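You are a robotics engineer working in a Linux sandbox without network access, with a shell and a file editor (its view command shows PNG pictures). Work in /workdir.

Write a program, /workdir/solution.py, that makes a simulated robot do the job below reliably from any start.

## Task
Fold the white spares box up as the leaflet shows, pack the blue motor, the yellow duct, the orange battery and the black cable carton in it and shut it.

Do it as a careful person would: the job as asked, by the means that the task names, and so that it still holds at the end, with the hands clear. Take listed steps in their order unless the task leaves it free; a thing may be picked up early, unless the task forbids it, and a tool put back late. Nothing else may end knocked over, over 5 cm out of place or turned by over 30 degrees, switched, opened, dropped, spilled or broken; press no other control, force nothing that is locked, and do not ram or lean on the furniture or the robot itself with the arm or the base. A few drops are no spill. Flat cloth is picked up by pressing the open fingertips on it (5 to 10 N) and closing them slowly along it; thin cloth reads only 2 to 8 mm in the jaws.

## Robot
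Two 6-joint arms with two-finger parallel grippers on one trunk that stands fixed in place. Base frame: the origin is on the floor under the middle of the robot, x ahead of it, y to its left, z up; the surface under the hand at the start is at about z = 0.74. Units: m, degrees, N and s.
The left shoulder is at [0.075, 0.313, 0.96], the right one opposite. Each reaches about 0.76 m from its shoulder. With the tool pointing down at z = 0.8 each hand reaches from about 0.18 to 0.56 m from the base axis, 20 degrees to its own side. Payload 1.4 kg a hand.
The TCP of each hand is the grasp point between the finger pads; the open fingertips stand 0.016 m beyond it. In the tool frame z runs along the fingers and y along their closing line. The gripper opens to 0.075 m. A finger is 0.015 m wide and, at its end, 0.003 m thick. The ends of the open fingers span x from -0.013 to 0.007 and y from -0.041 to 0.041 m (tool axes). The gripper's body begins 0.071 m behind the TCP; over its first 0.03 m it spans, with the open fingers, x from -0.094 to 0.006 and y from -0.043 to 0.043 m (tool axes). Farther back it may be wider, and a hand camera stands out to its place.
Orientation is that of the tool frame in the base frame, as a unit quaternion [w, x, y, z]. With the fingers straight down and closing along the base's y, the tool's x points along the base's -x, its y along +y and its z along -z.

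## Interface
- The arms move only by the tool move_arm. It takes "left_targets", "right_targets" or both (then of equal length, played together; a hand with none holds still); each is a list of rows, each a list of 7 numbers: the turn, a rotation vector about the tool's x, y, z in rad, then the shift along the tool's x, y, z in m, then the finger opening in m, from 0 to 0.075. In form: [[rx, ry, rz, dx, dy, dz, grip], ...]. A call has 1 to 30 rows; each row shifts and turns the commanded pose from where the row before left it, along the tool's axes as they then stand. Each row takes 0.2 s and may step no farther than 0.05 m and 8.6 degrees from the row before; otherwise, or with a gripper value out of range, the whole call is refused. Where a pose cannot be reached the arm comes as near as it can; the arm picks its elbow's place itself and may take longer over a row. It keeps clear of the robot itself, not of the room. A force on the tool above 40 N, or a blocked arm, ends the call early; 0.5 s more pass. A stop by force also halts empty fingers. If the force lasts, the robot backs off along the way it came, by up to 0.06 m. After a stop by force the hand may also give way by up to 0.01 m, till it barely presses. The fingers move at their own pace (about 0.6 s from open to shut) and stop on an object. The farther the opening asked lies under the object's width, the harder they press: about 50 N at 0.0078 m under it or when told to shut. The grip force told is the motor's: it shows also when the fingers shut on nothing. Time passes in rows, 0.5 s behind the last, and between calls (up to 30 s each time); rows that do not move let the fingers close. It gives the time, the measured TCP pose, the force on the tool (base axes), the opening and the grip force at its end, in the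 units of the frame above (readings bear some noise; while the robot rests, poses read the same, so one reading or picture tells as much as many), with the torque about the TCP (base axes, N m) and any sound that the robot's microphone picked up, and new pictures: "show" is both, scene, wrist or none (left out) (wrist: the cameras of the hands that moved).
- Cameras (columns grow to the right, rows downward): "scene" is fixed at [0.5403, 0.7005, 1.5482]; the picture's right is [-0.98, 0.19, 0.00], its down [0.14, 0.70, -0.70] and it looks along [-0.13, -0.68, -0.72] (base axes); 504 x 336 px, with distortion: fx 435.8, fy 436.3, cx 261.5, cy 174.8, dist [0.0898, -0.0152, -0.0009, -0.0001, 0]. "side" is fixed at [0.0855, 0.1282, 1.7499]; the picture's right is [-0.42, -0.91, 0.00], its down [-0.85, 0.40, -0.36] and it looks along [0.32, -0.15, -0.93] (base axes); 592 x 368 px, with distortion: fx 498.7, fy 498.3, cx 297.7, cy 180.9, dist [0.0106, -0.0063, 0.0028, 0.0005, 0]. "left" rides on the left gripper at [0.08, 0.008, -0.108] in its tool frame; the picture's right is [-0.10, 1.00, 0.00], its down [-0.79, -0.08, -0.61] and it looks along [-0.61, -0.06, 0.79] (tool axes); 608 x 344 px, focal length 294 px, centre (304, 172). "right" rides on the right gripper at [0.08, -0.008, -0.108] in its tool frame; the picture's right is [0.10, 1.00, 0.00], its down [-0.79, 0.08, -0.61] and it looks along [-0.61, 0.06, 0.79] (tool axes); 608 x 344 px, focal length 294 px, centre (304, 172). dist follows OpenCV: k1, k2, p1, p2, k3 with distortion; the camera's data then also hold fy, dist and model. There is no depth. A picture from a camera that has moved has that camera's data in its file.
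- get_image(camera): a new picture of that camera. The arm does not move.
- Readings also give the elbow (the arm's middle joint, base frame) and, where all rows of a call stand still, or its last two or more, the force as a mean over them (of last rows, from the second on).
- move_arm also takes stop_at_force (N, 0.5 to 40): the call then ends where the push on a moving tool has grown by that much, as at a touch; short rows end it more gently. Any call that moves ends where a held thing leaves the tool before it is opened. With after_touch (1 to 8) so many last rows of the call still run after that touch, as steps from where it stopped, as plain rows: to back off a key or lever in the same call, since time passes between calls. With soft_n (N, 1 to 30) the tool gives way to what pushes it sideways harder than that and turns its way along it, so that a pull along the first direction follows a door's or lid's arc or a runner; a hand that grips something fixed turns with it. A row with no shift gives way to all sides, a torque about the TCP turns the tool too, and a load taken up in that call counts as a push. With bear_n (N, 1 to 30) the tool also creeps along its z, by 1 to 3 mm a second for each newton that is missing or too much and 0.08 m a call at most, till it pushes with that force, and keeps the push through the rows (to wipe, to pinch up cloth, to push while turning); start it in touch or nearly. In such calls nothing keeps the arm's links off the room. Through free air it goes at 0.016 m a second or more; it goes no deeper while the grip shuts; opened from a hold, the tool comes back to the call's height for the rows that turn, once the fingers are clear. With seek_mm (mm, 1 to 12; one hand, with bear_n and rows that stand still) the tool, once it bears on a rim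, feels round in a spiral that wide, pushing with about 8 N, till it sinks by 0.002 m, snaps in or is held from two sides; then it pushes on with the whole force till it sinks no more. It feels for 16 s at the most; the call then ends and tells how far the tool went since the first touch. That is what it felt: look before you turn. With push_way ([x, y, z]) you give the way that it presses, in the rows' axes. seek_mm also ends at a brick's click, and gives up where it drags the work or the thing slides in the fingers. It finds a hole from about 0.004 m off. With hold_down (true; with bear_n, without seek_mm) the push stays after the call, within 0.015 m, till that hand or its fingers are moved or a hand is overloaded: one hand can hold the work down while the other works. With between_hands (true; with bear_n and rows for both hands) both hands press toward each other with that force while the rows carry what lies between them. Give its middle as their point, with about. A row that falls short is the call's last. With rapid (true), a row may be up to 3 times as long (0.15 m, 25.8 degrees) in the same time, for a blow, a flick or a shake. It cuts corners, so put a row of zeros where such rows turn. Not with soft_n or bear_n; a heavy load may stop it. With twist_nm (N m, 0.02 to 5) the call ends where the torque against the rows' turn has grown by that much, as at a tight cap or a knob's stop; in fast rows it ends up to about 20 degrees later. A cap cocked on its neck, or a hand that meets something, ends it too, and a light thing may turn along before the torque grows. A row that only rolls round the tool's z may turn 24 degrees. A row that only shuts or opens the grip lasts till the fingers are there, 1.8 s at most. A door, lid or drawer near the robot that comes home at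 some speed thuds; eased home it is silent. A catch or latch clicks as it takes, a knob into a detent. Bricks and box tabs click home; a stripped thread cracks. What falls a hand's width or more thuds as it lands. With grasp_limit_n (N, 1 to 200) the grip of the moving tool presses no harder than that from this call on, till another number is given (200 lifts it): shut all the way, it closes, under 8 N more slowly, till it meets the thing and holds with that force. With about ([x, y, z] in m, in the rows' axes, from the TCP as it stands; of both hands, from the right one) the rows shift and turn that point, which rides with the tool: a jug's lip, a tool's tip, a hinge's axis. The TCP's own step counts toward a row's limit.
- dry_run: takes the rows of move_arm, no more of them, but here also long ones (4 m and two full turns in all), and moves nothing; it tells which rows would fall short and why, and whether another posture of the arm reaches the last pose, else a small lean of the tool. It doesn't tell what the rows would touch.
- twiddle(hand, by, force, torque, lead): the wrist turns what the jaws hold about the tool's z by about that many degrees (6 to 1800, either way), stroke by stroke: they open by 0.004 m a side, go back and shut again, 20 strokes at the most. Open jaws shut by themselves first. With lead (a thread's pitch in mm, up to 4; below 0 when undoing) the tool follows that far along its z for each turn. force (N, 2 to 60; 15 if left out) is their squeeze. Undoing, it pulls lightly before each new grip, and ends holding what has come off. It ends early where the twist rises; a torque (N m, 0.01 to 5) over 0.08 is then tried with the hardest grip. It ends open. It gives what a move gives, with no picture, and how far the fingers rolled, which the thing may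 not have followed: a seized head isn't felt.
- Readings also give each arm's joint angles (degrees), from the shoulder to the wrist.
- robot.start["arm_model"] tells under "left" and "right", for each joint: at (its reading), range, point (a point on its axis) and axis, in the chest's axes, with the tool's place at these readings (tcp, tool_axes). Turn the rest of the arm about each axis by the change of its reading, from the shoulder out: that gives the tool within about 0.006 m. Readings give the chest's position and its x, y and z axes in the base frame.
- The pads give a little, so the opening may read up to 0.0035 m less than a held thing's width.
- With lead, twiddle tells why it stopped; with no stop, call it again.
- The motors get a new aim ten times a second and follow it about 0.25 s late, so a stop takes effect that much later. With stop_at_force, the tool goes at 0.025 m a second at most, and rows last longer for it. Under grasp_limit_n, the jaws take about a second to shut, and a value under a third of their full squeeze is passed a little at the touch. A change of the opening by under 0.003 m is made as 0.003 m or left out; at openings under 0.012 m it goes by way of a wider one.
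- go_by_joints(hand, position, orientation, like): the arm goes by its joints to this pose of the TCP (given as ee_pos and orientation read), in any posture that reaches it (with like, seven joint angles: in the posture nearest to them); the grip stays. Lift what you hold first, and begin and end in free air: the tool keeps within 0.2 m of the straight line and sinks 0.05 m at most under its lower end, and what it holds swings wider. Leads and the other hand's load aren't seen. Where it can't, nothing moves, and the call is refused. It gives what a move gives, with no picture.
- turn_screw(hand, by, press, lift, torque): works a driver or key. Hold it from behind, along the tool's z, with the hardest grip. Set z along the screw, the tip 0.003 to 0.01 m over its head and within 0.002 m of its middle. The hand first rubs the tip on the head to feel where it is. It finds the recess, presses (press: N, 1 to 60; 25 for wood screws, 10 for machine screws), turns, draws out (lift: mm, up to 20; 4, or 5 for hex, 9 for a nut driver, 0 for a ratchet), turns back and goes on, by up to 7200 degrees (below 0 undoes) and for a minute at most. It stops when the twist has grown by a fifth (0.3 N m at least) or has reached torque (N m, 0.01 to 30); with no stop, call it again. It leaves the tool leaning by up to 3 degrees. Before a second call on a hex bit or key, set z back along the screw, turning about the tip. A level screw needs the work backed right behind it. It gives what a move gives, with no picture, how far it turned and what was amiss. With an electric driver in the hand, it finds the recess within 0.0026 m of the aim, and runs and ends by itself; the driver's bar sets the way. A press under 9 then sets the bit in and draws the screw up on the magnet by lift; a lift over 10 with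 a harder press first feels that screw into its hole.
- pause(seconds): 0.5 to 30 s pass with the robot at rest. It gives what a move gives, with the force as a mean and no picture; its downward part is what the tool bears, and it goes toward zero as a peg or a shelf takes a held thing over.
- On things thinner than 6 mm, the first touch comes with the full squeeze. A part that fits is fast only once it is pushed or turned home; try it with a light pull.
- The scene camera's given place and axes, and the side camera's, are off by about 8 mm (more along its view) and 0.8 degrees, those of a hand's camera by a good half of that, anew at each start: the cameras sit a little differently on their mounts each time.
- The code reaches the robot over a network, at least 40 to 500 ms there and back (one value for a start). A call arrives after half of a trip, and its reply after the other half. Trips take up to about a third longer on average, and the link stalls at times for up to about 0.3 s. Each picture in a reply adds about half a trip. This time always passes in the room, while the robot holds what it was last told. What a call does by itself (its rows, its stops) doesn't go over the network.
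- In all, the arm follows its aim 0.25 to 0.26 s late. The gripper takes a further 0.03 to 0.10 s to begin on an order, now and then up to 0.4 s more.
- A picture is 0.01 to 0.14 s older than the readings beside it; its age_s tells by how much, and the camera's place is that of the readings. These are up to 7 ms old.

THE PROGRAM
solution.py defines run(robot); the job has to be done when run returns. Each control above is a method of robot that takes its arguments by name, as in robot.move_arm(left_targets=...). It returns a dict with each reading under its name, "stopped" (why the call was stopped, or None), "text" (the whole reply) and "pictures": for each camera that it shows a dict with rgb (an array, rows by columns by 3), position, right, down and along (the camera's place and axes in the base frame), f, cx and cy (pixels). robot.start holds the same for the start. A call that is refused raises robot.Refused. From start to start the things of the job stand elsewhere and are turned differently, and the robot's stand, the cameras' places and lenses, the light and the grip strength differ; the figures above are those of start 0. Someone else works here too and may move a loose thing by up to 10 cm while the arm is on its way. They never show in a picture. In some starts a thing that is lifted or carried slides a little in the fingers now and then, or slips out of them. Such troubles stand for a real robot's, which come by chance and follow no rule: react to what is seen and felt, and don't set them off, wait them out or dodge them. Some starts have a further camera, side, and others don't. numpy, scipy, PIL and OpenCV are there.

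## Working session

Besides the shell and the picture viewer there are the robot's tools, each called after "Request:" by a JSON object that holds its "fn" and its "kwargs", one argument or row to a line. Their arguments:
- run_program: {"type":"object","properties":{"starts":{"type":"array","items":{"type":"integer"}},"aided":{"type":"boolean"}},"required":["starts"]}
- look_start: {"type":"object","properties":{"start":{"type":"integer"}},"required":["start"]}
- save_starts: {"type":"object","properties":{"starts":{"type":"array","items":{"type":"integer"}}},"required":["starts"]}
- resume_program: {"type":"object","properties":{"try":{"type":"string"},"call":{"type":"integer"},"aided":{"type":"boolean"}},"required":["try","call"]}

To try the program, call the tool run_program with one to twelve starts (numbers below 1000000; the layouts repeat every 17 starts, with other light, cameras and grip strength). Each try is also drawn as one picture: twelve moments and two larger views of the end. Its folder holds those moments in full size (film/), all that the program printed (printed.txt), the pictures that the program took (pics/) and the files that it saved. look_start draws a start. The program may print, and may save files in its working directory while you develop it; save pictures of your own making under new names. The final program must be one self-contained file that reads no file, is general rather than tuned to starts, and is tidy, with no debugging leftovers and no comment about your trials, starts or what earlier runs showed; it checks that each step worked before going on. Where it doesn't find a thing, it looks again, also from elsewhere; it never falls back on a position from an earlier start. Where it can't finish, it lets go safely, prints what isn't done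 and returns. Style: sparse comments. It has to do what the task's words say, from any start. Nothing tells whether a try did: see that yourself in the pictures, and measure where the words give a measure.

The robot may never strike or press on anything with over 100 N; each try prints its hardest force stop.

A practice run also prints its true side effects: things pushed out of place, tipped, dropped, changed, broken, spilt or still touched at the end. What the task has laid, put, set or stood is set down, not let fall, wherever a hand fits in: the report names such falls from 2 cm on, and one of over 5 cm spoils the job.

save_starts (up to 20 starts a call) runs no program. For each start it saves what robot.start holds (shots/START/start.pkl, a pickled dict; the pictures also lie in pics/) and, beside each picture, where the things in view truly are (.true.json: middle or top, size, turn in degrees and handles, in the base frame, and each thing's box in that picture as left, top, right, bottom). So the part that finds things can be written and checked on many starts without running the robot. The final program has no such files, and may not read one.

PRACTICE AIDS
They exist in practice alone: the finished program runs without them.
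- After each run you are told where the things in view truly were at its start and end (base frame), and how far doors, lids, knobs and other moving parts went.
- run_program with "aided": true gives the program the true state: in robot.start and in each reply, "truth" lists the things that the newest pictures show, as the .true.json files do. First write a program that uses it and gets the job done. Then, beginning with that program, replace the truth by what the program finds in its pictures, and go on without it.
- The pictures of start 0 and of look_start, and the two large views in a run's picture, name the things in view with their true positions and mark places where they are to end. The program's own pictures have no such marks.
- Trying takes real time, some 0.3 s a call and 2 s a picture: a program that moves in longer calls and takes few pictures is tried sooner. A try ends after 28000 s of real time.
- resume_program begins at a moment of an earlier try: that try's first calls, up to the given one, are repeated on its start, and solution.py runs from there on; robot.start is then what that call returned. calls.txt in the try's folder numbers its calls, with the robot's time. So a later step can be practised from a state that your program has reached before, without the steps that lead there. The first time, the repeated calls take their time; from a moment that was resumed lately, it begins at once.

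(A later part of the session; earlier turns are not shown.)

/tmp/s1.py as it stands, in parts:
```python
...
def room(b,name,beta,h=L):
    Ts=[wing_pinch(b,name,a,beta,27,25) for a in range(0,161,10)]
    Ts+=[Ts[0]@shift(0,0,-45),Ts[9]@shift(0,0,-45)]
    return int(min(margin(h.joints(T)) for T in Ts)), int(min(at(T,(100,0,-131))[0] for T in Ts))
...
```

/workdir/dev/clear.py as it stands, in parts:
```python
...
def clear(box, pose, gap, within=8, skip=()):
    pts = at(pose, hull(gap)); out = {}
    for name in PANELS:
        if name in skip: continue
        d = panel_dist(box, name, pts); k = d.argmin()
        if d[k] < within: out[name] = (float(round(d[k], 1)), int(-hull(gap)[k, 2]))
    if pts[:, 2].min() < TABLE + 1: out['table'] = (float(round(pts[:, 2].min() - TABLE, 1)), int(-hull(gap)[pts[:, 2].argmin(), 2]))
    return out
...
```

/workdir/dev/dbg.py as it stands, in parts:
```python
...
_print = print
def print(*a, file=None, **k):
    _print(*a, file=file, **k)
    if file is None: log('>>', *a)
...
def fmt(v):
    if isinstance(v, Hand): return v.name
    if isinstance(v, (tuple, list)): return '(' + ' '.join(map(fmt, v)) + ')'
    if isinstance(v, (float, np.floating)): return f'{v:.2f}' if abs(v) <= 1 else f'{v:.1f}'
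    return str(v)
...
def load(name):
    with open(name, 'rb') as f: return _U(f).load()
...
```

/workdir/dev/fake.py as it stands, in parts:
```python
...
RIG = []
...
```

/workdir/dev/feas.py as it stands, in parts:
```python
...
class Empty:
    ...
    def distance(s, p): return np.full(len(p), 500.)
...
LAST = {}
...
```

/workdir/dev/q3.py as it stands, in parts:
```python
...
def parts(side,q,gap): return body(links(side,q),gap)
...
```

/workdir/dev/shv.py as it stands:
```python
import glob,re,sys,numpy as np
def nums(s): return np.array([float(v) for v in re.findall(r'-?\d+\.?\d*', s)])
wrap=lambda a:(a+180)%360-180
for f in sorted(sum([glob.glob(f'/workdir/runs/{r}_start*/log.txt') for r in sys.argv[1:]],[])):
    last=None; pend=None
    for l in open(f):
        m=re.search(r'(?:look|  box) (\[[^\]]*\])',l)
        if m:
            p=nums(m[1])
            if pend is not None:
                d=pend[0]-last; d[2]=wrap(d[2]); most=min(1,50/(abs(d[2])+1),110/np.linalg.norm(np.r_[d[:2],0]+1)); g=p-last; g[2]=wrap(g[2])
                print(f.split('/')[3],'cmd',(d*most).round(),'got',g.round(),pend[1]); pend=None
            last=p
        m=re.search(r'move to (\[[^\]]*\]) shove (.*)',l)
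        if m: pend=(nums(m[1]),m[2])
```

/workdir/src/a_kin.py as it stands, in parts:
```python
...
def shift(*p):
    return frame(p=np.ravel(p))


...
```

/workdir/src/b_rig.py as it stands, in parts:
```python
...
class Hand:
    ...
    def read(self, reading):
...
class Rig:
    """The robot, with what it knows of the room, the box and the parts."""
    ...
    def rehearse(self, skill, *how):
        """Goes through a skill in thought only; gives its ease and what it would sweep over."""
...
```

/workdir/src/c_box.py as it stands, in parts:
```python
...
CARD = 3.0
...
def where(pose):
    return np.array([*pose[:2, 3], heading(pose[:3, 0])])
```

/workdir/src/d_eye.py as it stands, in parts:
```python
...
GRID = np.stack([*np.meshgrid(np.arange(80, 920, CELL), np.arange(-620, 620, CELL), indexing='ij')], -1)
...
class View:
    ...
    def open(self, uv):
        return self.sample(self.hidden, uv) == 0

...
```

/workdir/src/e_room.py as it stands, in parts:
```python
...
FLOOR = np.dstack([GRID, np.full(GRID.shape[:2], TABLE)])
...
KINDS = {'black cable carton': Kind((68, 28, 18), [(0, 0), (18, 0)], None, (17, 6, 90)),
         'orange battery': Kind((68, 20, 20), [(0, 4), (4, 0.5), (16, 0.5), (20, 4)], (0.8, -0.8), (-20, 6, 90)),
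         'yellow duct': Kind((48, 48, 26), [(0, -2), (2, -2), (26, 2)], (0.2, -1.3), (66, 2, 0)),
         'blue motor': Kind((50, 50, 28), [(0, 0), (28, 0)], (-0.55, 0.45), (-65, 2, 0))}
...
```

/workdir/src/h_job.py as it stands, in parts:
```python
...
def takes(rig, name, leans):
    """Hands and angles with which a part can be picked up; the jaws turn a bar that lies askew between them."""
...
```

```bash
cd /workdir; sed -n '/stage 14/,$p' runs/075_start38/log.txt | grep -v '^      ' | grep -v -e awkward -e 'no room' | cut -c1-150 | awk '/tuck/{n++; if (n%3!=1) next} {print}' | head -48
```

```text
== 1080.6 stage 14 shut the lid | cpu 93
  1080.6 move to [361. -25.   5.] swing (left front wall 1 15)
  1105.0 look [366.1 -26.1   5.2] share 0.69 off [1.1 1.1 0.6] 
  1105.0 shut the lid 0.57
  1118.8 over 26.6
  1122.3 tuck 0 ajar 37.3 27 [ 0.4  2.5 43.2] fence 20.1 56.1 55
  1126.2 tuck 1 ajar 37.3 12.0 [ 0.2  3.  41.9] fence 6.4 51.3 52.5
  1130.8 tuck 7 ajar 18.9 4.1 [ 1.3  2.8 35.2] fence -10.7 64.2 62.2
  1137.8 in -4.2
  1140.5 home -3.6
  1148.9 look [366.7 -27.8   4.3] share 0.67 off [ 1.6  0.3 -0.3] LB 95/88 BW 57/53 LID 52/57 FL -23/-26
  1148.9 shut the lid 0.55
  1166.6 over 23.4
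  1171.0 tuck 0 ajar 22.5 27 [-1.3  6.7 27.3] fence 21.6 53.7 55
  1173.9 tuck 1 ajar 22.7 27.0 [-1.8  6.8 27.3] fence 6.9 54.8 55.0
  1180.1 in -4.2
  1182.8 home -3.7
  1191.2 look [365.9 -27.1   3.7] share 0.64 off [1.8 1.  0.1] LB 93/88 BW 59/53 LID 50/58 FL -13/-28
  1191.2 shut the lid 0.49
  1208.8 over 23.2
  1214.3 tuck 0 ajar 22.0 27 [-0.6  6.  26.9] fence 19.8 53.0 55
  1217.1 tuck 1 ajar 21.9 27.0 [-0.3  6.4 26.5] fence 6.1 55.4 55.0
  1223.8 in -3.7
  1226.5 home -3.5
  1235.0 look [365.4 -28.8   3.3] share 0.67 off [ 1.3  0.4 -0.3] BW 57/53 LID 54/59 FL -26/-30
  1235.0 move to [361. -53.  25.] swing (left front wall 1 15)
  1263.2 ADRIFT left [ 0.   0.9 -2.5  1.5  0.3 -0.2]
  1269.6 look [363.8 -52.8  25. ] share 0.64 off [0.9 0.  0.4] LID 55/58
  1269.6 shut the lid 0.32
  1283.7 over 23.0
  1290.6 tuck 0 ajar 24.0 27 [-0.1  6.2 28.3] fence 20.4 54.1 55
  1293.6 tuck 1 ajar 22.2 27.0 [-0.4  5.4 26.8] fence 5.1 53.8 55.0
  1299.7 in -5.3
  1302.5 home -4.3
  1310.2 look [364.6 -56.5  24.1] share 0.63 off [ 0.5 -0.5  0.5] BW 54/53 LID 56/59 FL -29/-31
  1310.2 shut the lid 0.33
  1332.9 over 19.9
  1335.8 tuck 0 ajar 22.9 27 [-0.4 10.6 26.7] fence 20.4 54.0 55
  1338.8 tuck 1 ajar 22.4 27.0 [ 0.8 10.9 26.1] fence 5.3 54.1 55.0
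  1346.2 in -5.6
  1348.9 home -4.8
  1356.7 look [363.7 -57.5  23.1] share 0.65 off [ 0.6 -0.6  0.5] BW 54/53 LID 56/59 FL -31/-32
  1356.7 shut the lid 0.33
  1380.3 over 22.0
  1383.3 tuck 0 ajar 23.7 27 [ 0.6  6.7 28.1] fence 20.9 54.2 55
  1386.2 tuck 1 ajar 23.5 27.0 [ 0.4  7.3 27.7] fence 4.7 54.7 55.0
  1392.9 in -5.1
  1395.7 home -4.6
```

```bash
cd /workdir; grep -v '^      ' runs/075_start50/log.txt | grep -v -e pressed -e ' edge ' -e ' top ' -e scoop -e ' over ' -e ' round ' -e ' crimp ' | cut -c1-170 | head -105
```

```text
== 100.3 stage 1 make room | cpu 13
  box [338.5  40.7  -4.2] off [ 2.5  1.7 -0.2] near/right 200 -272 {'blue motor': [np.float64(0.5)], 'yellow duct': [np.float64(0.63)], 'orange battery': [np.float64(0.78
   blue motor [305.  346.3  13.4] off [-2.9  0.5] 0
   yellow duct [621.6 387.4  -0.2] off [-2.3  1.9] 0
   orange battery [ 290.8 -179.6    1.5] off [1.3 0.5] 0
   black cable carton [ 417.5 -194.7   71.1] off [1.  0.9] 0
  100.3 awkward (black cable carton)
  152.3 down [-4.3 -2.  -3.5] 26.6
  156.5 parked black cable carton [ 512. -220.   10.]
== 156.5 stage 2 raise the sides | cpu 32
  156.5 move to [414.  10.  90.] shove (120 0)
  178.3 look [362.5  27.   22.2] share 0.97 off [-0.3  1.6  0.5] 
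  178.3 move to [414.  10.  90.] shove (150 0)
  202.5 look [388.4  12.6  58.1] share 0.97 off [0.4 1.4 0.3] 
  202.5 move to [414.  10.  90.] shove (150 0)
  227.0 look [414.9   9.3  99.5] share 0.94 off [1.2 1.3 0.8] 
  227.0 raise the sides 0.46
  265.9 look [414.2  10.2  99.5] share 0.96 off [1.  1.  0.7] LS 7/7 RS 2/1
  300.9 look [414.3  10.2 100. ] share 0.97 off [1.  0.9 0.3] LS 11/10 RS 10/9 LID -3/0
  335.8 look [415.2  10.  100. ] share 0.91 off [0.6 0.  0.3] LS 88/88 LF -34/-34 LB -34/-34
  376.2 look [415.    9.7  99.8] share 0.77 off [0.4 0.3 0.1] RS 90/90 RF -37/-38 RB -38/-38
== 376.2 stage 3 fold in the ears of the left side | cpu 49
  376.2 fold in the ears of the left side 0.60
  441.5 look [415.5   9.1 100. ] share 0.78 off [ 0.7 -0.3  0.3] LS 82/82 LF 66/65 LB 92/91
  441.5 straighten left side
  466.5 look [417.3  13.3 100.2] share 0.76 off [ 0.9 -0.1  0.4] 
  466.5 move to [392.  10.  90.] swing (left right side -1 15)
  492.9 look [393.1   8.8  89.7] share 0.80 off [ 0.3  0.3 -0. ] 
  492.9 fold in the ears of the left side 1
  528.8 look [393.8   8.6  89.8] share 0.79 off [ 1.2 -0.4  0. ] LS 86/86 LF 95/95 LB 92/91
  528.8 straighten left side
  557.0 look [393.1  13.8  89.9] share 0.78 off [ 1.4 -0.7  0.1] 
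== 557.0 stage 4 fold in the ears of the right side | cpu 59
  557.0 fold in the ears of the right side 1
  620.9 look [394.4  13.   89.5] share 0.77 off [ 0.6 -1.1  0.8] RS 86/87 RF 95/94 RB 92/92
  620.9 straighten right side
  650.0 look [396.3   8.8  89. ] share 0.81 off [0.3 0.  0.2] 
== 650.0 stage 5 roll in the front wall | cpu 63
  650.0 move to [410.  48.  -8.] swing (left left side 1 15)
  688.0 look [418.6  49.1  -7.2] share 0.79 off [-0.1  1.7  0. ] 
  688.0 move to [410.  48.  -8.] swing (left left side 1 15)
  725.7 look [416.8  45.7  -7.8] share 0.76 off [-0.9  1.3  0.4] 
  725.7 move to [410.  48.  -8.] swing (left left side 1 15)
  761.2 look [417.5  44.4  -7.9] share 0.78 off [-1.1  0.9  0.3] RW -2/1?
  761.2 move to [410.  48.  -8.] swing (left left side 1 15)
  802.5 look [417.8  46.3  -7.9] share 0.78 off [-1.   1.8  0.3] RW -2/1?
  802.5 move to [377.  48.  -8.] swing (left left side 1 15)
  837.4 look [384.3  46.2  -7.8] share 0.77 off [-1.6  2.4  0.4] 
  837.4 roll in the front wall 0.47
  876.5 look [391.8  44.5  -7.9] share 0.78 off [-1.   1.9  0.4] LB 92/91 RB 93/92? FW 19/19 WT 1/1 IW 0/0
  900.2 curl [ -0.8 -15.7  33.1] 34.8
  903.3 down [  0.4 -11.3   2. ]
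  907.2 squeezed [-1.2 -1.4  4.1] 8.5
  911.6 light [  2.8 -57.4  18.3] 9.6
  ! 913.7 heard: click, click
  913.7 latch [  2.2 -58.8  14.2] 9.2
  924.0 look [391.9  43.8  -7.8] share 0.80 off [-1.   2.2  0.5] LB 92/91 RB 92/92?
== 924.0 stage 6 raise the lid | cpu 112
  924.0 move to [390. -10.   0.] swing (left front wall 1 15)
  951.0 look [391.1  -6.8   0.3] share 0.78 off [-0.2  2.7  0.5] 
  951.0 raise the lid 0.87
  994.4 look [389.5  -9.    0.7] share 0.71 off [0.2 0.5 0.9] LB 90/91 RB 91/92 BW 45/45 LID 8/8 FL 2/2
== 994.4 stage 7 fold the left wing | cpu 116
  994.4 move to [436. -55.   0.] swing (right front wall 1 15)
  1026.2 look [437.1 -55.6  -0. ] share 0.72 off [1.  1.1 0.2] 
  1026.2 fold the left wing 1
  1061.8 wing 1.9
  1077.3 look [437.3 -54.8   0. ] share 0.76 off [1.2 1.9 0.3] BW 42/42 LID 7/7 LW 90/90 FL -1/-1
== 1077.3 stage 8 fold the right wing | cpu 120
  1077.3 move to [365. -30.  32.] swing (right front wall 1 15)
  1105.7 look [364.1 -32.   31.9] share 0.62 off [0.7 1.2 0.1] 
  1105.7 fold the right wing 1
  1137.4 wing 1.9
  1151.5 look [364.1 -30.3  31.4] share 0.64 off [1.8 1.3 0.6] BW 41/40 LID 7/7 RW 91/91 FL -4/-1
== 1151.5 stage 9 fold the flap | cpu 124
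  1151.5 move to [380.   0. -15.] swing (left front wall 1 15)
  1184.6 look [379.8   0.  -15.4] share 0.74 off [ 0.3  0.6 -0.1] 
  1184.6 fold the flap 1
  1224.9 look [379.4   1.8 -15. ] share 0.73 off [-0.2  1.2  0.2] BW 33/32 LID 6/6 LW 90/90 RW 90/91 FL 55/55
== 1224.9 stage 10 pack the black cable carton | cpu 127
  1224.9 move to [385.  30. -75.] swing (left front wall 1 15)
  1255.8 look [386.6  31.6 -74.9] share 0.68 off [-1.7  1.6  0.4] 
  1255.8 pack the black cable carton 1
  1286.9 down [-2.7 -1.2 -1.8] 26.6
  1291.6 packed [17.9  3.8 90.5]
== 1291.6 stage 11 pack the orange battery | cpu 129
  1291.6 pack the orange battery 0.73
  1315.7 ADRIFT left [ 0.   0.6 -3.4  1.6  0.3  0.1]
  1328.8 down [-1.9 -1.1  2.2] 19.2
  1333.9 packed [-18.1   4.   90. ]
== 1333.9 stage 12 pack the yellow duct | cpu 131
>> Trying to pack the yellow duct: there is no room to pack the yellow duct.
  1376.3 look [386.   31.  -74.9] share 0.69 off [-1.3  0.9  0.3] 
  1376.3 awkward ()
>> Trying to pack the yellow duct: there is no room to pack the yellow duct.
  1414.1 look [386.4  30.8 -74.9] share 0.68 off [-0.9  1.3  0.4] 
  1414.1 awkward ()
>> Trying to pack the yellow duct: there is no room to pack the yellow duct.
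  1451.8 look [386.2  30.7 -74.9] share 0.69 off [-0.9  1.   0.3] 
  1451.8 awkward ()
>> Trying to pack the yellow duct: there is no room to pack the yellow duct.
  1489.9 look [386.2  30.6 -74.9] share 0.71 off [-0.9  1.   0.3] 
  1489.9 awkward ()
>> Trying to pack the yellow duct: there is no room to pack the yellow duct.
  1527.6 look [386.   30.5 -75. ] share 0.71 off [-0.8  0.8  0.3] 
```

```bash
cd /workdir; export OMP_NUM_THREADS=1 OPENBLAS_NUM_THREADS=1; sed -i 's/50\/(abs(d\[2\])+1),110/34\/(abs(d[2])+1),90/' dev/shv.py; python3 dev/shv.py 075 | cut -c5-; cat > dev/p50.py <<'E'
exec(open('/workdir/dev/feas.py').read())
rig = load(sorted(glob.glob('/workdir/runs/075_start50/state_01333*'))[0])[0]; RIG.append(rig); rig.failed=[]
Rig.need = need
for how in takes(rig, 'yellow duct', (10, 0, 20, 30, 40)):
    LAST.clear(); e = rig.rehearse(pick, *how)[0]; a = dict(LAST); LAST.clear()
    x, y, yaw = KINDS['yellow duct'].berth
    e2 = rig.rehearse(carry, *how, rig.box.pose @ shift(-x, y, CARD))[0]
    _print(fmt(how), e, a, e2, LAST)
A = rig.room.apart
for i in range(90, 170, 4): _print('%4d' % GRID[i, 0, 0], ''.join('D' if rig.parts['yellow duct'].distance(FLOOR[i,j][None])[0]<1 else '#' if A[i, j] < 4 else '+' if A[i,j] < 15 else '.' for j in range(300, 200, -2)))
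E
python3 dev/p50.py
```

```text
start36 cmd [-91.  -6.  -1.] got [-94.  -5.  -2.] (150 10)
start37 cmd [-37. -49. -25.] got [-29. -64. -30.] (150 0)
start38 cmd [-47.  76.  17.] got [-34.  82.  16.] (150 10)
start39 cmd [ 75. -50. -18.] got [ 82. -44. -23.] (120 10)
start41 cmd [  8.  -8. -34.] got [ -0. -16. -38.] (150 0)
start41 cmd [ 17.  -1. -31.] got [ 14.  -3. -36.] (150 0)
start42 cmd [ 64. -15. -10.] got [ 72. -17. -11.] (150 0)
start43 cmd [ 16.   8. -34.] got [ 19.   7. -33.] (150 0)
start43 cmd [ 14.   9. -33.] got [ 15.   4. -49.] (150 0)
start43 cmd [  9.  11. -10.] got [ 12.  11. -15.] (150 10)
start44 cmd [52. 73.  0.] got [57. 72.  1.] (150 10)
start49 cmd [-14.  15.  34.] got [-17.  25.  38.] (120 0)
start49 cmd [-13.  10.  33.] got [-12.  10.  30.] (120 0)
start50 cmd [ 27. -11.  34.] got [ 24. -14.  26.] (120 0)
start50 cmd [25. -8. 34.] got [ 26. -14.  36.] (150 0)
start50 cmd [26. -3. 32.] got [26. -3. 41.] (150 0)
(yellow duct left 9.1 20) 1 {'ease': np.True_, 'what': 'a finger would mis@pick:1853'} 0 {'ease': np.float64(-0.7872531999965805), 'what': 'the left hand cann@put:1876'}
(yellow duct left 9.1 30) 1 {'ease': np.True_, 'what': 'a finger would mis@pick:1853'} 1 {'ease': np.True_, 'what': 'a finger would mis@pick:1853'}
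(yellow duct left 9.1 40) 1 {'ease': np.True_, 'what': 'a finger would mis@pick:1853'} 0 {'ease': np.float64(-0.27830271248903987), 'what': 'the fingers would @fit_in:1846'}
 440 ++#######+++##+...................................
 456 ####+##+.+####+...................................
 472 ########+.++##+...................................
 488 ########+##+##+...................................
 504 ###++++#++###+....................................
 520 ############+.....................................
 536 #########++.......................................
 552 +++++++...........................................
 568 ......................................+###+###++++
 584 ......................................+###########
 600 ......................DDDD............+###########
 616 .....................DDDDDD..........+############
 632 ......................DDDDD..........+############
 648 .....................................+############
 664 .....................................+############
 680 .....................................+############
 696 .....................................+############
 712 .....................................+############
 728 .....................................+############
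 744 .....................................+############
```

```bash
cd /workdir; for s in 34 37 38 42 44; do echo "--- $s"; sed -n '/stage 10/,/stage 14/p' runs/075_start$s/log.txt | grep -v -e '^      ' -e '^==' | cut -c1-120; done
```

```text
--- 34
  820.4 move to [385.  30. -75.] swing (left front wall 1 15)
  846.3 look [387.7  32.8 -75.2] share 0.68 off [ 0.2  4.2 -0.1] 
  846.3 pack the black cable carton 1
>> Trying to pack the black cable carton: the fingers missed the black cable carton.
  870.3 look [387.3  32.4 -75.2] share 0.69 off [ 0.5  3.8 -0.1] 
  870.3 pack the black cable carton 1
  893.8 down [-4.7 -3.6 -4.1] 26.4
  897.7 packed [19.5  3.7 89.7]
  897.7 pack the orange battery 1
  921.5 down [-4.7 -2.6 -3.8] 19.2
  925.4 packed [-18.2   4.7  89.9]
  925.4 pack the yellow duct 1
  951.0 down [-4.8  2.3 -2.5] 49.2
  956.1 packed [65.1 -0.5  7.6]
  956.1 pack the blue motor 1
  980.7 down [-5.   3.6 -4. ] 49.2
  985.6 packed [-48.8   2.9  19.3]
--- 37
  816.2 move to [385.  30. -75.] swing (left front wall 1 15)
  843.2 look [387.8  29.8 -74.8] share 0.75 off [0.4 1.3 0.2] 
  843.2 pack the black cable carton 1
  864.7 down [-6.7 -0.7 -1.1] 26.5
  869.0 packed [16.2  3.  90.5]
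  869.0 pack the orange battery 1
>> Trying to pack the orange battery: the fingers missed the orange battery.
  889.1 look [386.2  29.2 -74.7] share 0.75 off [ 0.6 -0.4  0.3] 
  889.1 pack the orange battery 1
  911.6 down [-3.5 -4.7 -3.8] 19.2
  916.0 packed [-17.9   7.   90.8]
  916.0 pack the yellow duct 1
  943.5 down [-2.   3.3 -3. ] 50.0
  949.0 packed [64.9 -0.   7.8]
  949.0 pack the blue motor 1
  975.0 down [-3.7  1.4  0.2] 49.0
  980.0 packed [-58.8   0.8  93. ]
--- 38
  920.0 move to [385.  30. -75.] swing (left front wall 1 15)
  943.6 look [387.2  27.2 -74.7] share 0.69 off [ 0.9  1.5 -0.3] 
  943.6 pack the black cable carton 1
>> Trying to pack the black cable carton: the fingers missed the black cable carton.
  965.7 look [386.6  27.4 -74.6] share 0.68 off [ 0.5  0.9 -0.2] 
  965.7 pack the black cable carton 1
  985.6 down [-6.2 -3.9 -4.4] 26.7
  990.2 packed [19.2  5.8 88.7]
  990.2 pack the orange battery 1
  1017.2 down [-3.9 -1.6 -2. ] 19.2
  1021.6 packed [-18.8   6.1  89.8]
  1021.6 pack the yellow duct 1
  1047.6 down [-1.6  3.2 -0.7] 49.1
  1053.4 packed [68.1  0.8  0.9]
  1053.4 pack the blue motor 1
  1075.6 down [-5.3  2.7 -3.2] 48.6
  1080.6 packed [-56.5   1.2  89.3]
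--- 42
  833.4 move to [385.  30. -75.] swing (left front wall 1 15)
  860.2 look [385.8  32.6 -74.7] share 0.76 off [-1.4  0.5  0.2] LID 11/8
  860.2 pack the black cable carton 1
  884.0 down [-2.2 -4.6 -2.3] 26.4
  888.8 packed [19.2  4.2 89.9]
  888.8 pack the orange battery 1
  ! stopped 909.1 stopped in row 8 (right hand): the held thing left the tool; the commanded pose is now the measured on
>> Trying to pack the orange battery: stopped in row 8 (right hand): the held thing left the tool; the commanded pose is
  918.5 look [386.2  32.4 -74.9] share 0.75 off [-1.1  0.9  0.1] 
  918.5 pack the orange battery 1
>> Trying to pack the orange battery: the fingers missed the orange battery.
  940.8 look [386.2  32.5 -74.8] share 0.74 off [-1.2  0.9  0.1] 
  940.8 pack the orange battery 1
  966.0 down [-4.4  0.   0.3] 19.1
  970.0 packed [-21.    8.1  90.7]
  970.0 pack the yellow duct 1
  992.9 down [-4.2  2.5 -2.2] 49.3
  998.1 packed [67.4 -0.7  6.1]
  998.1 pack the blue motor 1
  1023.4 down [-5.9  3.5 -1.8] 49.3
  1028.4 packed [-45.8  -1.9  97.1]
--- 44
  1286.5 move to [385.  30. -75.] swing (left front wall 1 15)
  1317.6 look [385.1  30.5 -74.8] share 0.77 off [-1.8 -1.2  0.5] 
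  1317.6 pack the black cable carton 1
  1351.7 down [-3.4 -4.7 -0.7] 26.4
  1356.7 packed [22.   5.1 89.8]
  1356.7 pack the orange battery 1
  1390.0 down [-2.4 -1.   8.7] 18.9
  1403.9 down [-0.5 -1.4  8.3] 18.8
>> Trying to pack the orange battery: something is under the orange battery.
  1416.6 look [386.   30.5 -74.8] share 0.78 off [-1.6 -0.3  0.5] 
  1416.6 pack the orange battery 1
  1450.0 down [-2.9 -0.8  0.2] 19.1
  1454.8 packed [-20.7  11.2  91.3]
  1454.8 pack the yellow duct 0.81
  1487.8 down [-3.2  2.4 -0.7] 48.8
  1494.7 packed [68.3  0.5  6.6]
  1494.7 pack the blue motor 1
  1528.2 down [-3.8  3.9 -0.3] 48.9
  1534.3 packed [-48.8  -0.3   7. ]
```

```bash
cd /workdir; sed -n 1,3p runs/075_start34/calls.txt | cut -c1-200; awk '{t=$0} /85[5-9]\.[0-9] s|86[0-4]\.[0-9] s/' runs/075_start34/calls.txt | cut -c1-220 | head; ls runs/075_start34/pics | wc -l; ls runs/075_start34/pics | tail -3
```

```text
1 3.2 s move_arm
2 3.4 s get_image
3 3.8 s get_image
595 855.6 s move_arm
596 856.5 s move_arm
597 857.5 s move_arm
598 858.6 s move_arm
599 860.3 s move_arm
600 861.2 s go_by_joints
601 862.2 s go_by_joints
602 863.1 s move_arm
603 864.3 s move_arm
472
789_left.png
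790_right.json
790_right.png
```

```bash
cd /workdir; cat > dev/mont.py <<'E'
import sys,glob,cv2,numpy as np
# mont.py run t0 t1 cams  -> v/a.png
run,t0,t1=sys.argv[1],float(sys.argv[2]),float(sys.argv[3]); cams=sys.argv[4:]
calls=[l.split() for l in open(f'runs/{run}/calls.txt')]
import json
out=[]
for f in sorted(glob.glob(f'runs/{run}/pics/*.png'), key=lambda f:int(f.split('/')[-1].split('_')[0])):
    n=int(f.split('/')[-1].split('_')[0]); cam=f.split('_')[-1][:-4]
    j=json.load(open(f[:-4]+'.json')); t=j.get('time', j.get('time_s'))
    if t is None: t=float(calls[min(max(n-1,0),len(calls)-1)][1])
    if t0<=t<=t1 and (not cams or cam in cams):
        I=cv2.resize(cv2.imread(f),(456,270)); cv2.putText(I,f'{n} {cam} {t}',(5,15),0,0.5,(0,0,255),1); out.append(I)
print(len(out)); out=out[:12]; out+=[0*out[0]]*(-len(out)%3)
cv2.imwrite('v/a.png',np.vstack([np.hstack(out[i:i+3]) for i in range(0,len(out),3)]))
E
cat runs/075_start34/pics/790_right.json | cut -c1-400; python3 dev/mont.py 075_start34 846 885 right side scene
```

```text
{"position": [0.2165, -0.3306, 0.9909], "right": [-0.5507, 0.8251, 0.1261], "down": [0.4791, 0.1887, 0.8572], "along": [0.6835, 0.5326, -0.4992], "f": 293.7, "cx": 304.0, "cy": 172.0, "age_s": 0.09}
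6
```

View /workdir/v/a.png

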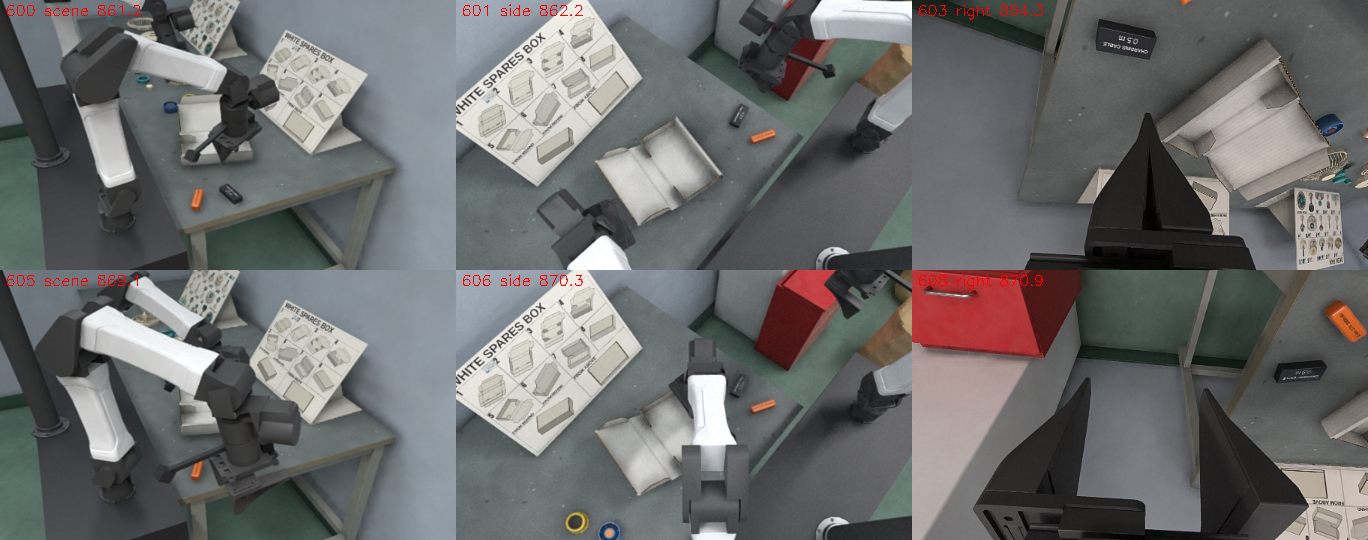

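```bash
cd /workdir; export OMP_NUM_THREADS=1 OPENBLAS_NUM_THREADS=1; cat > dev/p50.py <<'E'
exec(open('/workdir/dev/feas.py').read())
for run, a, b, name in (('34', 846.3, 870.3, 'black cable carton'), ('37', 869.0, 889.1, 'orange battery'), ('38', 943.6, 965.7, 'black cable carton'), ('42', 918.5, 940.8, 'orange battery')):
    for t in (a, b):
        f = sorted(glob.glob(f'/workdir/runs/075_start{run}/state_{t:07.1f}*'))[0]
        rig, T = load(f); RIG.append(rig)
        how = next(takes(rig, name, (10, 0, 20)))
        _print(run, t, where(rig.parts[name].pose), 'true', T[name]['centre'], T[name]['yaw'], T[name]['tilt'], T[name]['when'], fmt(how[1:]))
E
python3 dev/p50.py
```

```text
34 846.3 [ 342.  -210.3  101.5] true [0.348, -0.211, 0.749] -78.0 0 846.3 (right 101.5 10)
34 870.3 [ 393.6 -195.   100.6] true [0.399, -0.195, 0.749] -80.0 0 870.3 (right 280.6 10)
37 869.0 [ 349.5 -222.1   14.3] true [0.35, -0.223, 0.75] 14.0 0 869.0 (right 14.3 10)
37 889.1 [ 440.  -188.2   14.8] true [0.441, -0.189, 0.75] 14.0 0 889.1 (right 29.8 10)
38 943.6 [ 395.7 -360.8  -14.1] true [0.4, -0.357, 0.749] 169.0 0 943.6 (right -14.1 10)
38 965.7 [ 338.5 -323.5  168. ] true [0.342, -0.32, 0.749] 169.0 0 965.7 (right 3.0 10)
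42 918.5 [ 503.1 -143.5  139.4] true [0.506, -0.141, 0.75] 139.0 0 918.5 (right -40.6 10)
42 940.8 [ 424.3 -172.8  140.3] true [0.426, -0.171, 0.75] 140.0 0 940.8 (right -24.7 10)
```

```bash
cd /workdir; f(){ grep -v -e '^      ' -e pressed -e '^==' runs/075_start$1/log.txt | awk -v a=$2 -v b=$3 '{t=($1=="!")?$2:$1; if (t+0>0) c=t+0; if (c>=a && c<=b) print}' | cut -c1-175; echo; }; f 35 515 672; f 43 800 924; f 36 83 193; f 36 398 515; f 44 465 827
```

```text
  518.9 look [443.8  16.3 -17.2] share 0.80 off [1.7 1.4 1.2] LB 90/91 RB 92/90?
  518.9 move to [379. -10. -10.] swing (left front wall 1 15)
  541.8 look [380.9  -8.2  -9.6] share 0.81 off [1.1 1.1 0.7] 
  541.8 raise the lid 0.30
  ! 565.0 left hand out of reach, approached as far as the arm can: row 21 (row 21: the arm would meet the other arm; short by 0.006 m and 1.0 degrees)
>> Trying to raise the lid: the arm fell short.
  575.3 look [379.9 -15.5 -10.4] share 0.71 off [ 2.5 -1.   0. ] LB 89/90 RB 90/90? BW 41/41 LID 6/7 FL 3/1
  575.3 fold the left wing 0.36
  ! 596.9 left hand out of reach, approached as far as the arm can: row 1 (row 1: the arm would meet the robot's body; short by 0.006 m and 0.0 degrees)
>> Trying to fold the left wing: the arm fell short.
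  611.2 look [378.5 -17.9 -10.4] share 0.69 off [ 2.1 -0.5  1. ] BW 41/41 LID 5/6 LW 1/0 FL 3/1
  611.2 move to [436. -55.   0.] swing (right front wall 1 15)
  631.6 look [437.7 -54.7   0.1] share 0.69 off [ 2.4 -0.2  0.5] 
  631.6 fold the left wing 1
  658.8 wing 1.9

  801.1 look [390.8 -18.4  -0.2] share 0.68 off [-0.4 -2.3  0.2] LB 90/91 RB 89/90? BW 44/45 LID 11/10 FL 3/2
  801.1 fold the left wing 0.41
  ! 831.3 left hand out of reach, approached as far as the arm can: row 2 (row 2: the arm would meet the robot's body; short by 0.012 m and 0.0 degrees)
>> Trying to fold the left wing: the arm fell short.
  848.8 look [391.2 -22.3   0.3] share 0.68 off [ 1.1 -1.2 -0.3] BW 44/44 LID 10/10 LW 0/1 FL 2/1
  848.8 move to [436. -55.   0.] swing (right front wall 1 15)
  874.7 look [437.6 -57.2  -0.1] share 0.66 off [ 0.7 -0.7  0.3] 
  874.7 fold the left wing 1
  909.1 wing 2.2

  83.9 awkward (blue motor yellow duct black cable carton)
>> Trying to make room: the left hand cannot reach so far.
  116.3 look [520.2  16.1  91.1] share 0.97 off [-0.1 -0.7  0. ] 
  116.3 awkward (blue motor yellow duct black cable carton)
  145.7 down [-1.4  0.4 -0.8] 49.3
  148.3 parked blue motor [384.  388.   15.2]
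  169.0 down [-4.  -2.6 -3.4] 49.0
  171.6 parked yellow duct [368.  484.   30.9]
  190.7 down [-4.6 -2.3 -1.2] 26.7

  398.8 look [427.6  10.4  88.9] share 0.73 off [ 0.3 -3.1 -0.2] RS 93/94 RF -43/-42 RB -42/-42
  398.8 move to [392.  10.  90.] swing (left left side 1 15)
  427.6 look [390.8   8.2  89.9] share 0.73 off [ 0.1 -1.3 -0.2] 
  427.6 fold in the ears of the left side 1
>> Trying to fold in the ears of the left side: the fingers missed the left back ear.
  459.6 look [391.1   8.   89.7] share 0.74 off [-0.1 -1.6 -0.3] LS 92/93 LF -42/-43 LB -7/-7
  459.6 fold in the ears of the left side 1
  503.7 round [ -2.3 -12.8  11.3]
  507.5 crimp 9.3

  465.2 look [313.9 -58.  -89.7] share 0.78 off [-0.5 -0.3  0.7] LS 94/95 LF -44/-43 LB -43/-43
  465.2 move to [337.  10. -90.] swing (left left side -1 15)
  495.5 look [336.3  11.3 -90. ] share 0.80 off [-0.9 -1.4  0.4] 
  495.5 fold in the ears of the left side 0.58
  ! 521.6 left hand out of reach, approached as far as the arm can: row 4 (row 4: the arm would meet the robot's body; short by 0.004 m and 0.0 degrees)
>> Trying to fold in the ears of the left side: the arm fell short.
  539.9 look [336.4  10.6 -90. ] share 0.79 off [-0.2 -1.2  0.4] LS 84/85 LF -35/-34 LB -43/-43
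  539.9 move to [337. -18. -90.] swing (left left side -1 15)
  574.2 look [337.1 -18.3 -90. ] share 0.81 off [-0.4 -1.4  0.3] 
  574.2 fold in the ears of the left side 0.83
>> Trying to fold in the ears of the left side: the fingers missed the left front ear.
  617.1 look [337.8 -18.9 -90.1] share 0.80 off [ 0.2 -1.7  0.2] LS 89/91 LF -5/-4 LB -43/-43 FL -3/-0?
  617.1 fold in the ears of the left side 0.90
  669.4 round [  0.3 -10.3  10.5]
  674.4 crimp 9.1
  683.8 look [338.1 -18.3 -89.9] share 0.80 off [-0.4 -0.4  0.4] LS 89/90 LF 92/91 LB 93/94 FL -3/-0?
  683.8 fold in the ears of the right side 0.59
>> Trying to fold in the ears of the right side: the fingers missed the right front ear.
  727.0 look [337.8 -17.7 -89.8] share 0.79 off [-1.  -0.6  0.5] RS 85/86 RF -2/-2 RB -37/-37 FL -3/-0?
  727.0 move to [337. -18. -90.] swing (left left side -1 15)
  760.8 look [337.2 -24.2 -90.4] share 0.81 off [-1.5 -1.2 -0.1] FL -3/-0?
  760.8 fold in the ears of the right side 0.45
  814.0 round [ -0.9 -10.2   9.4]
  818.5 crimp 8.6
```

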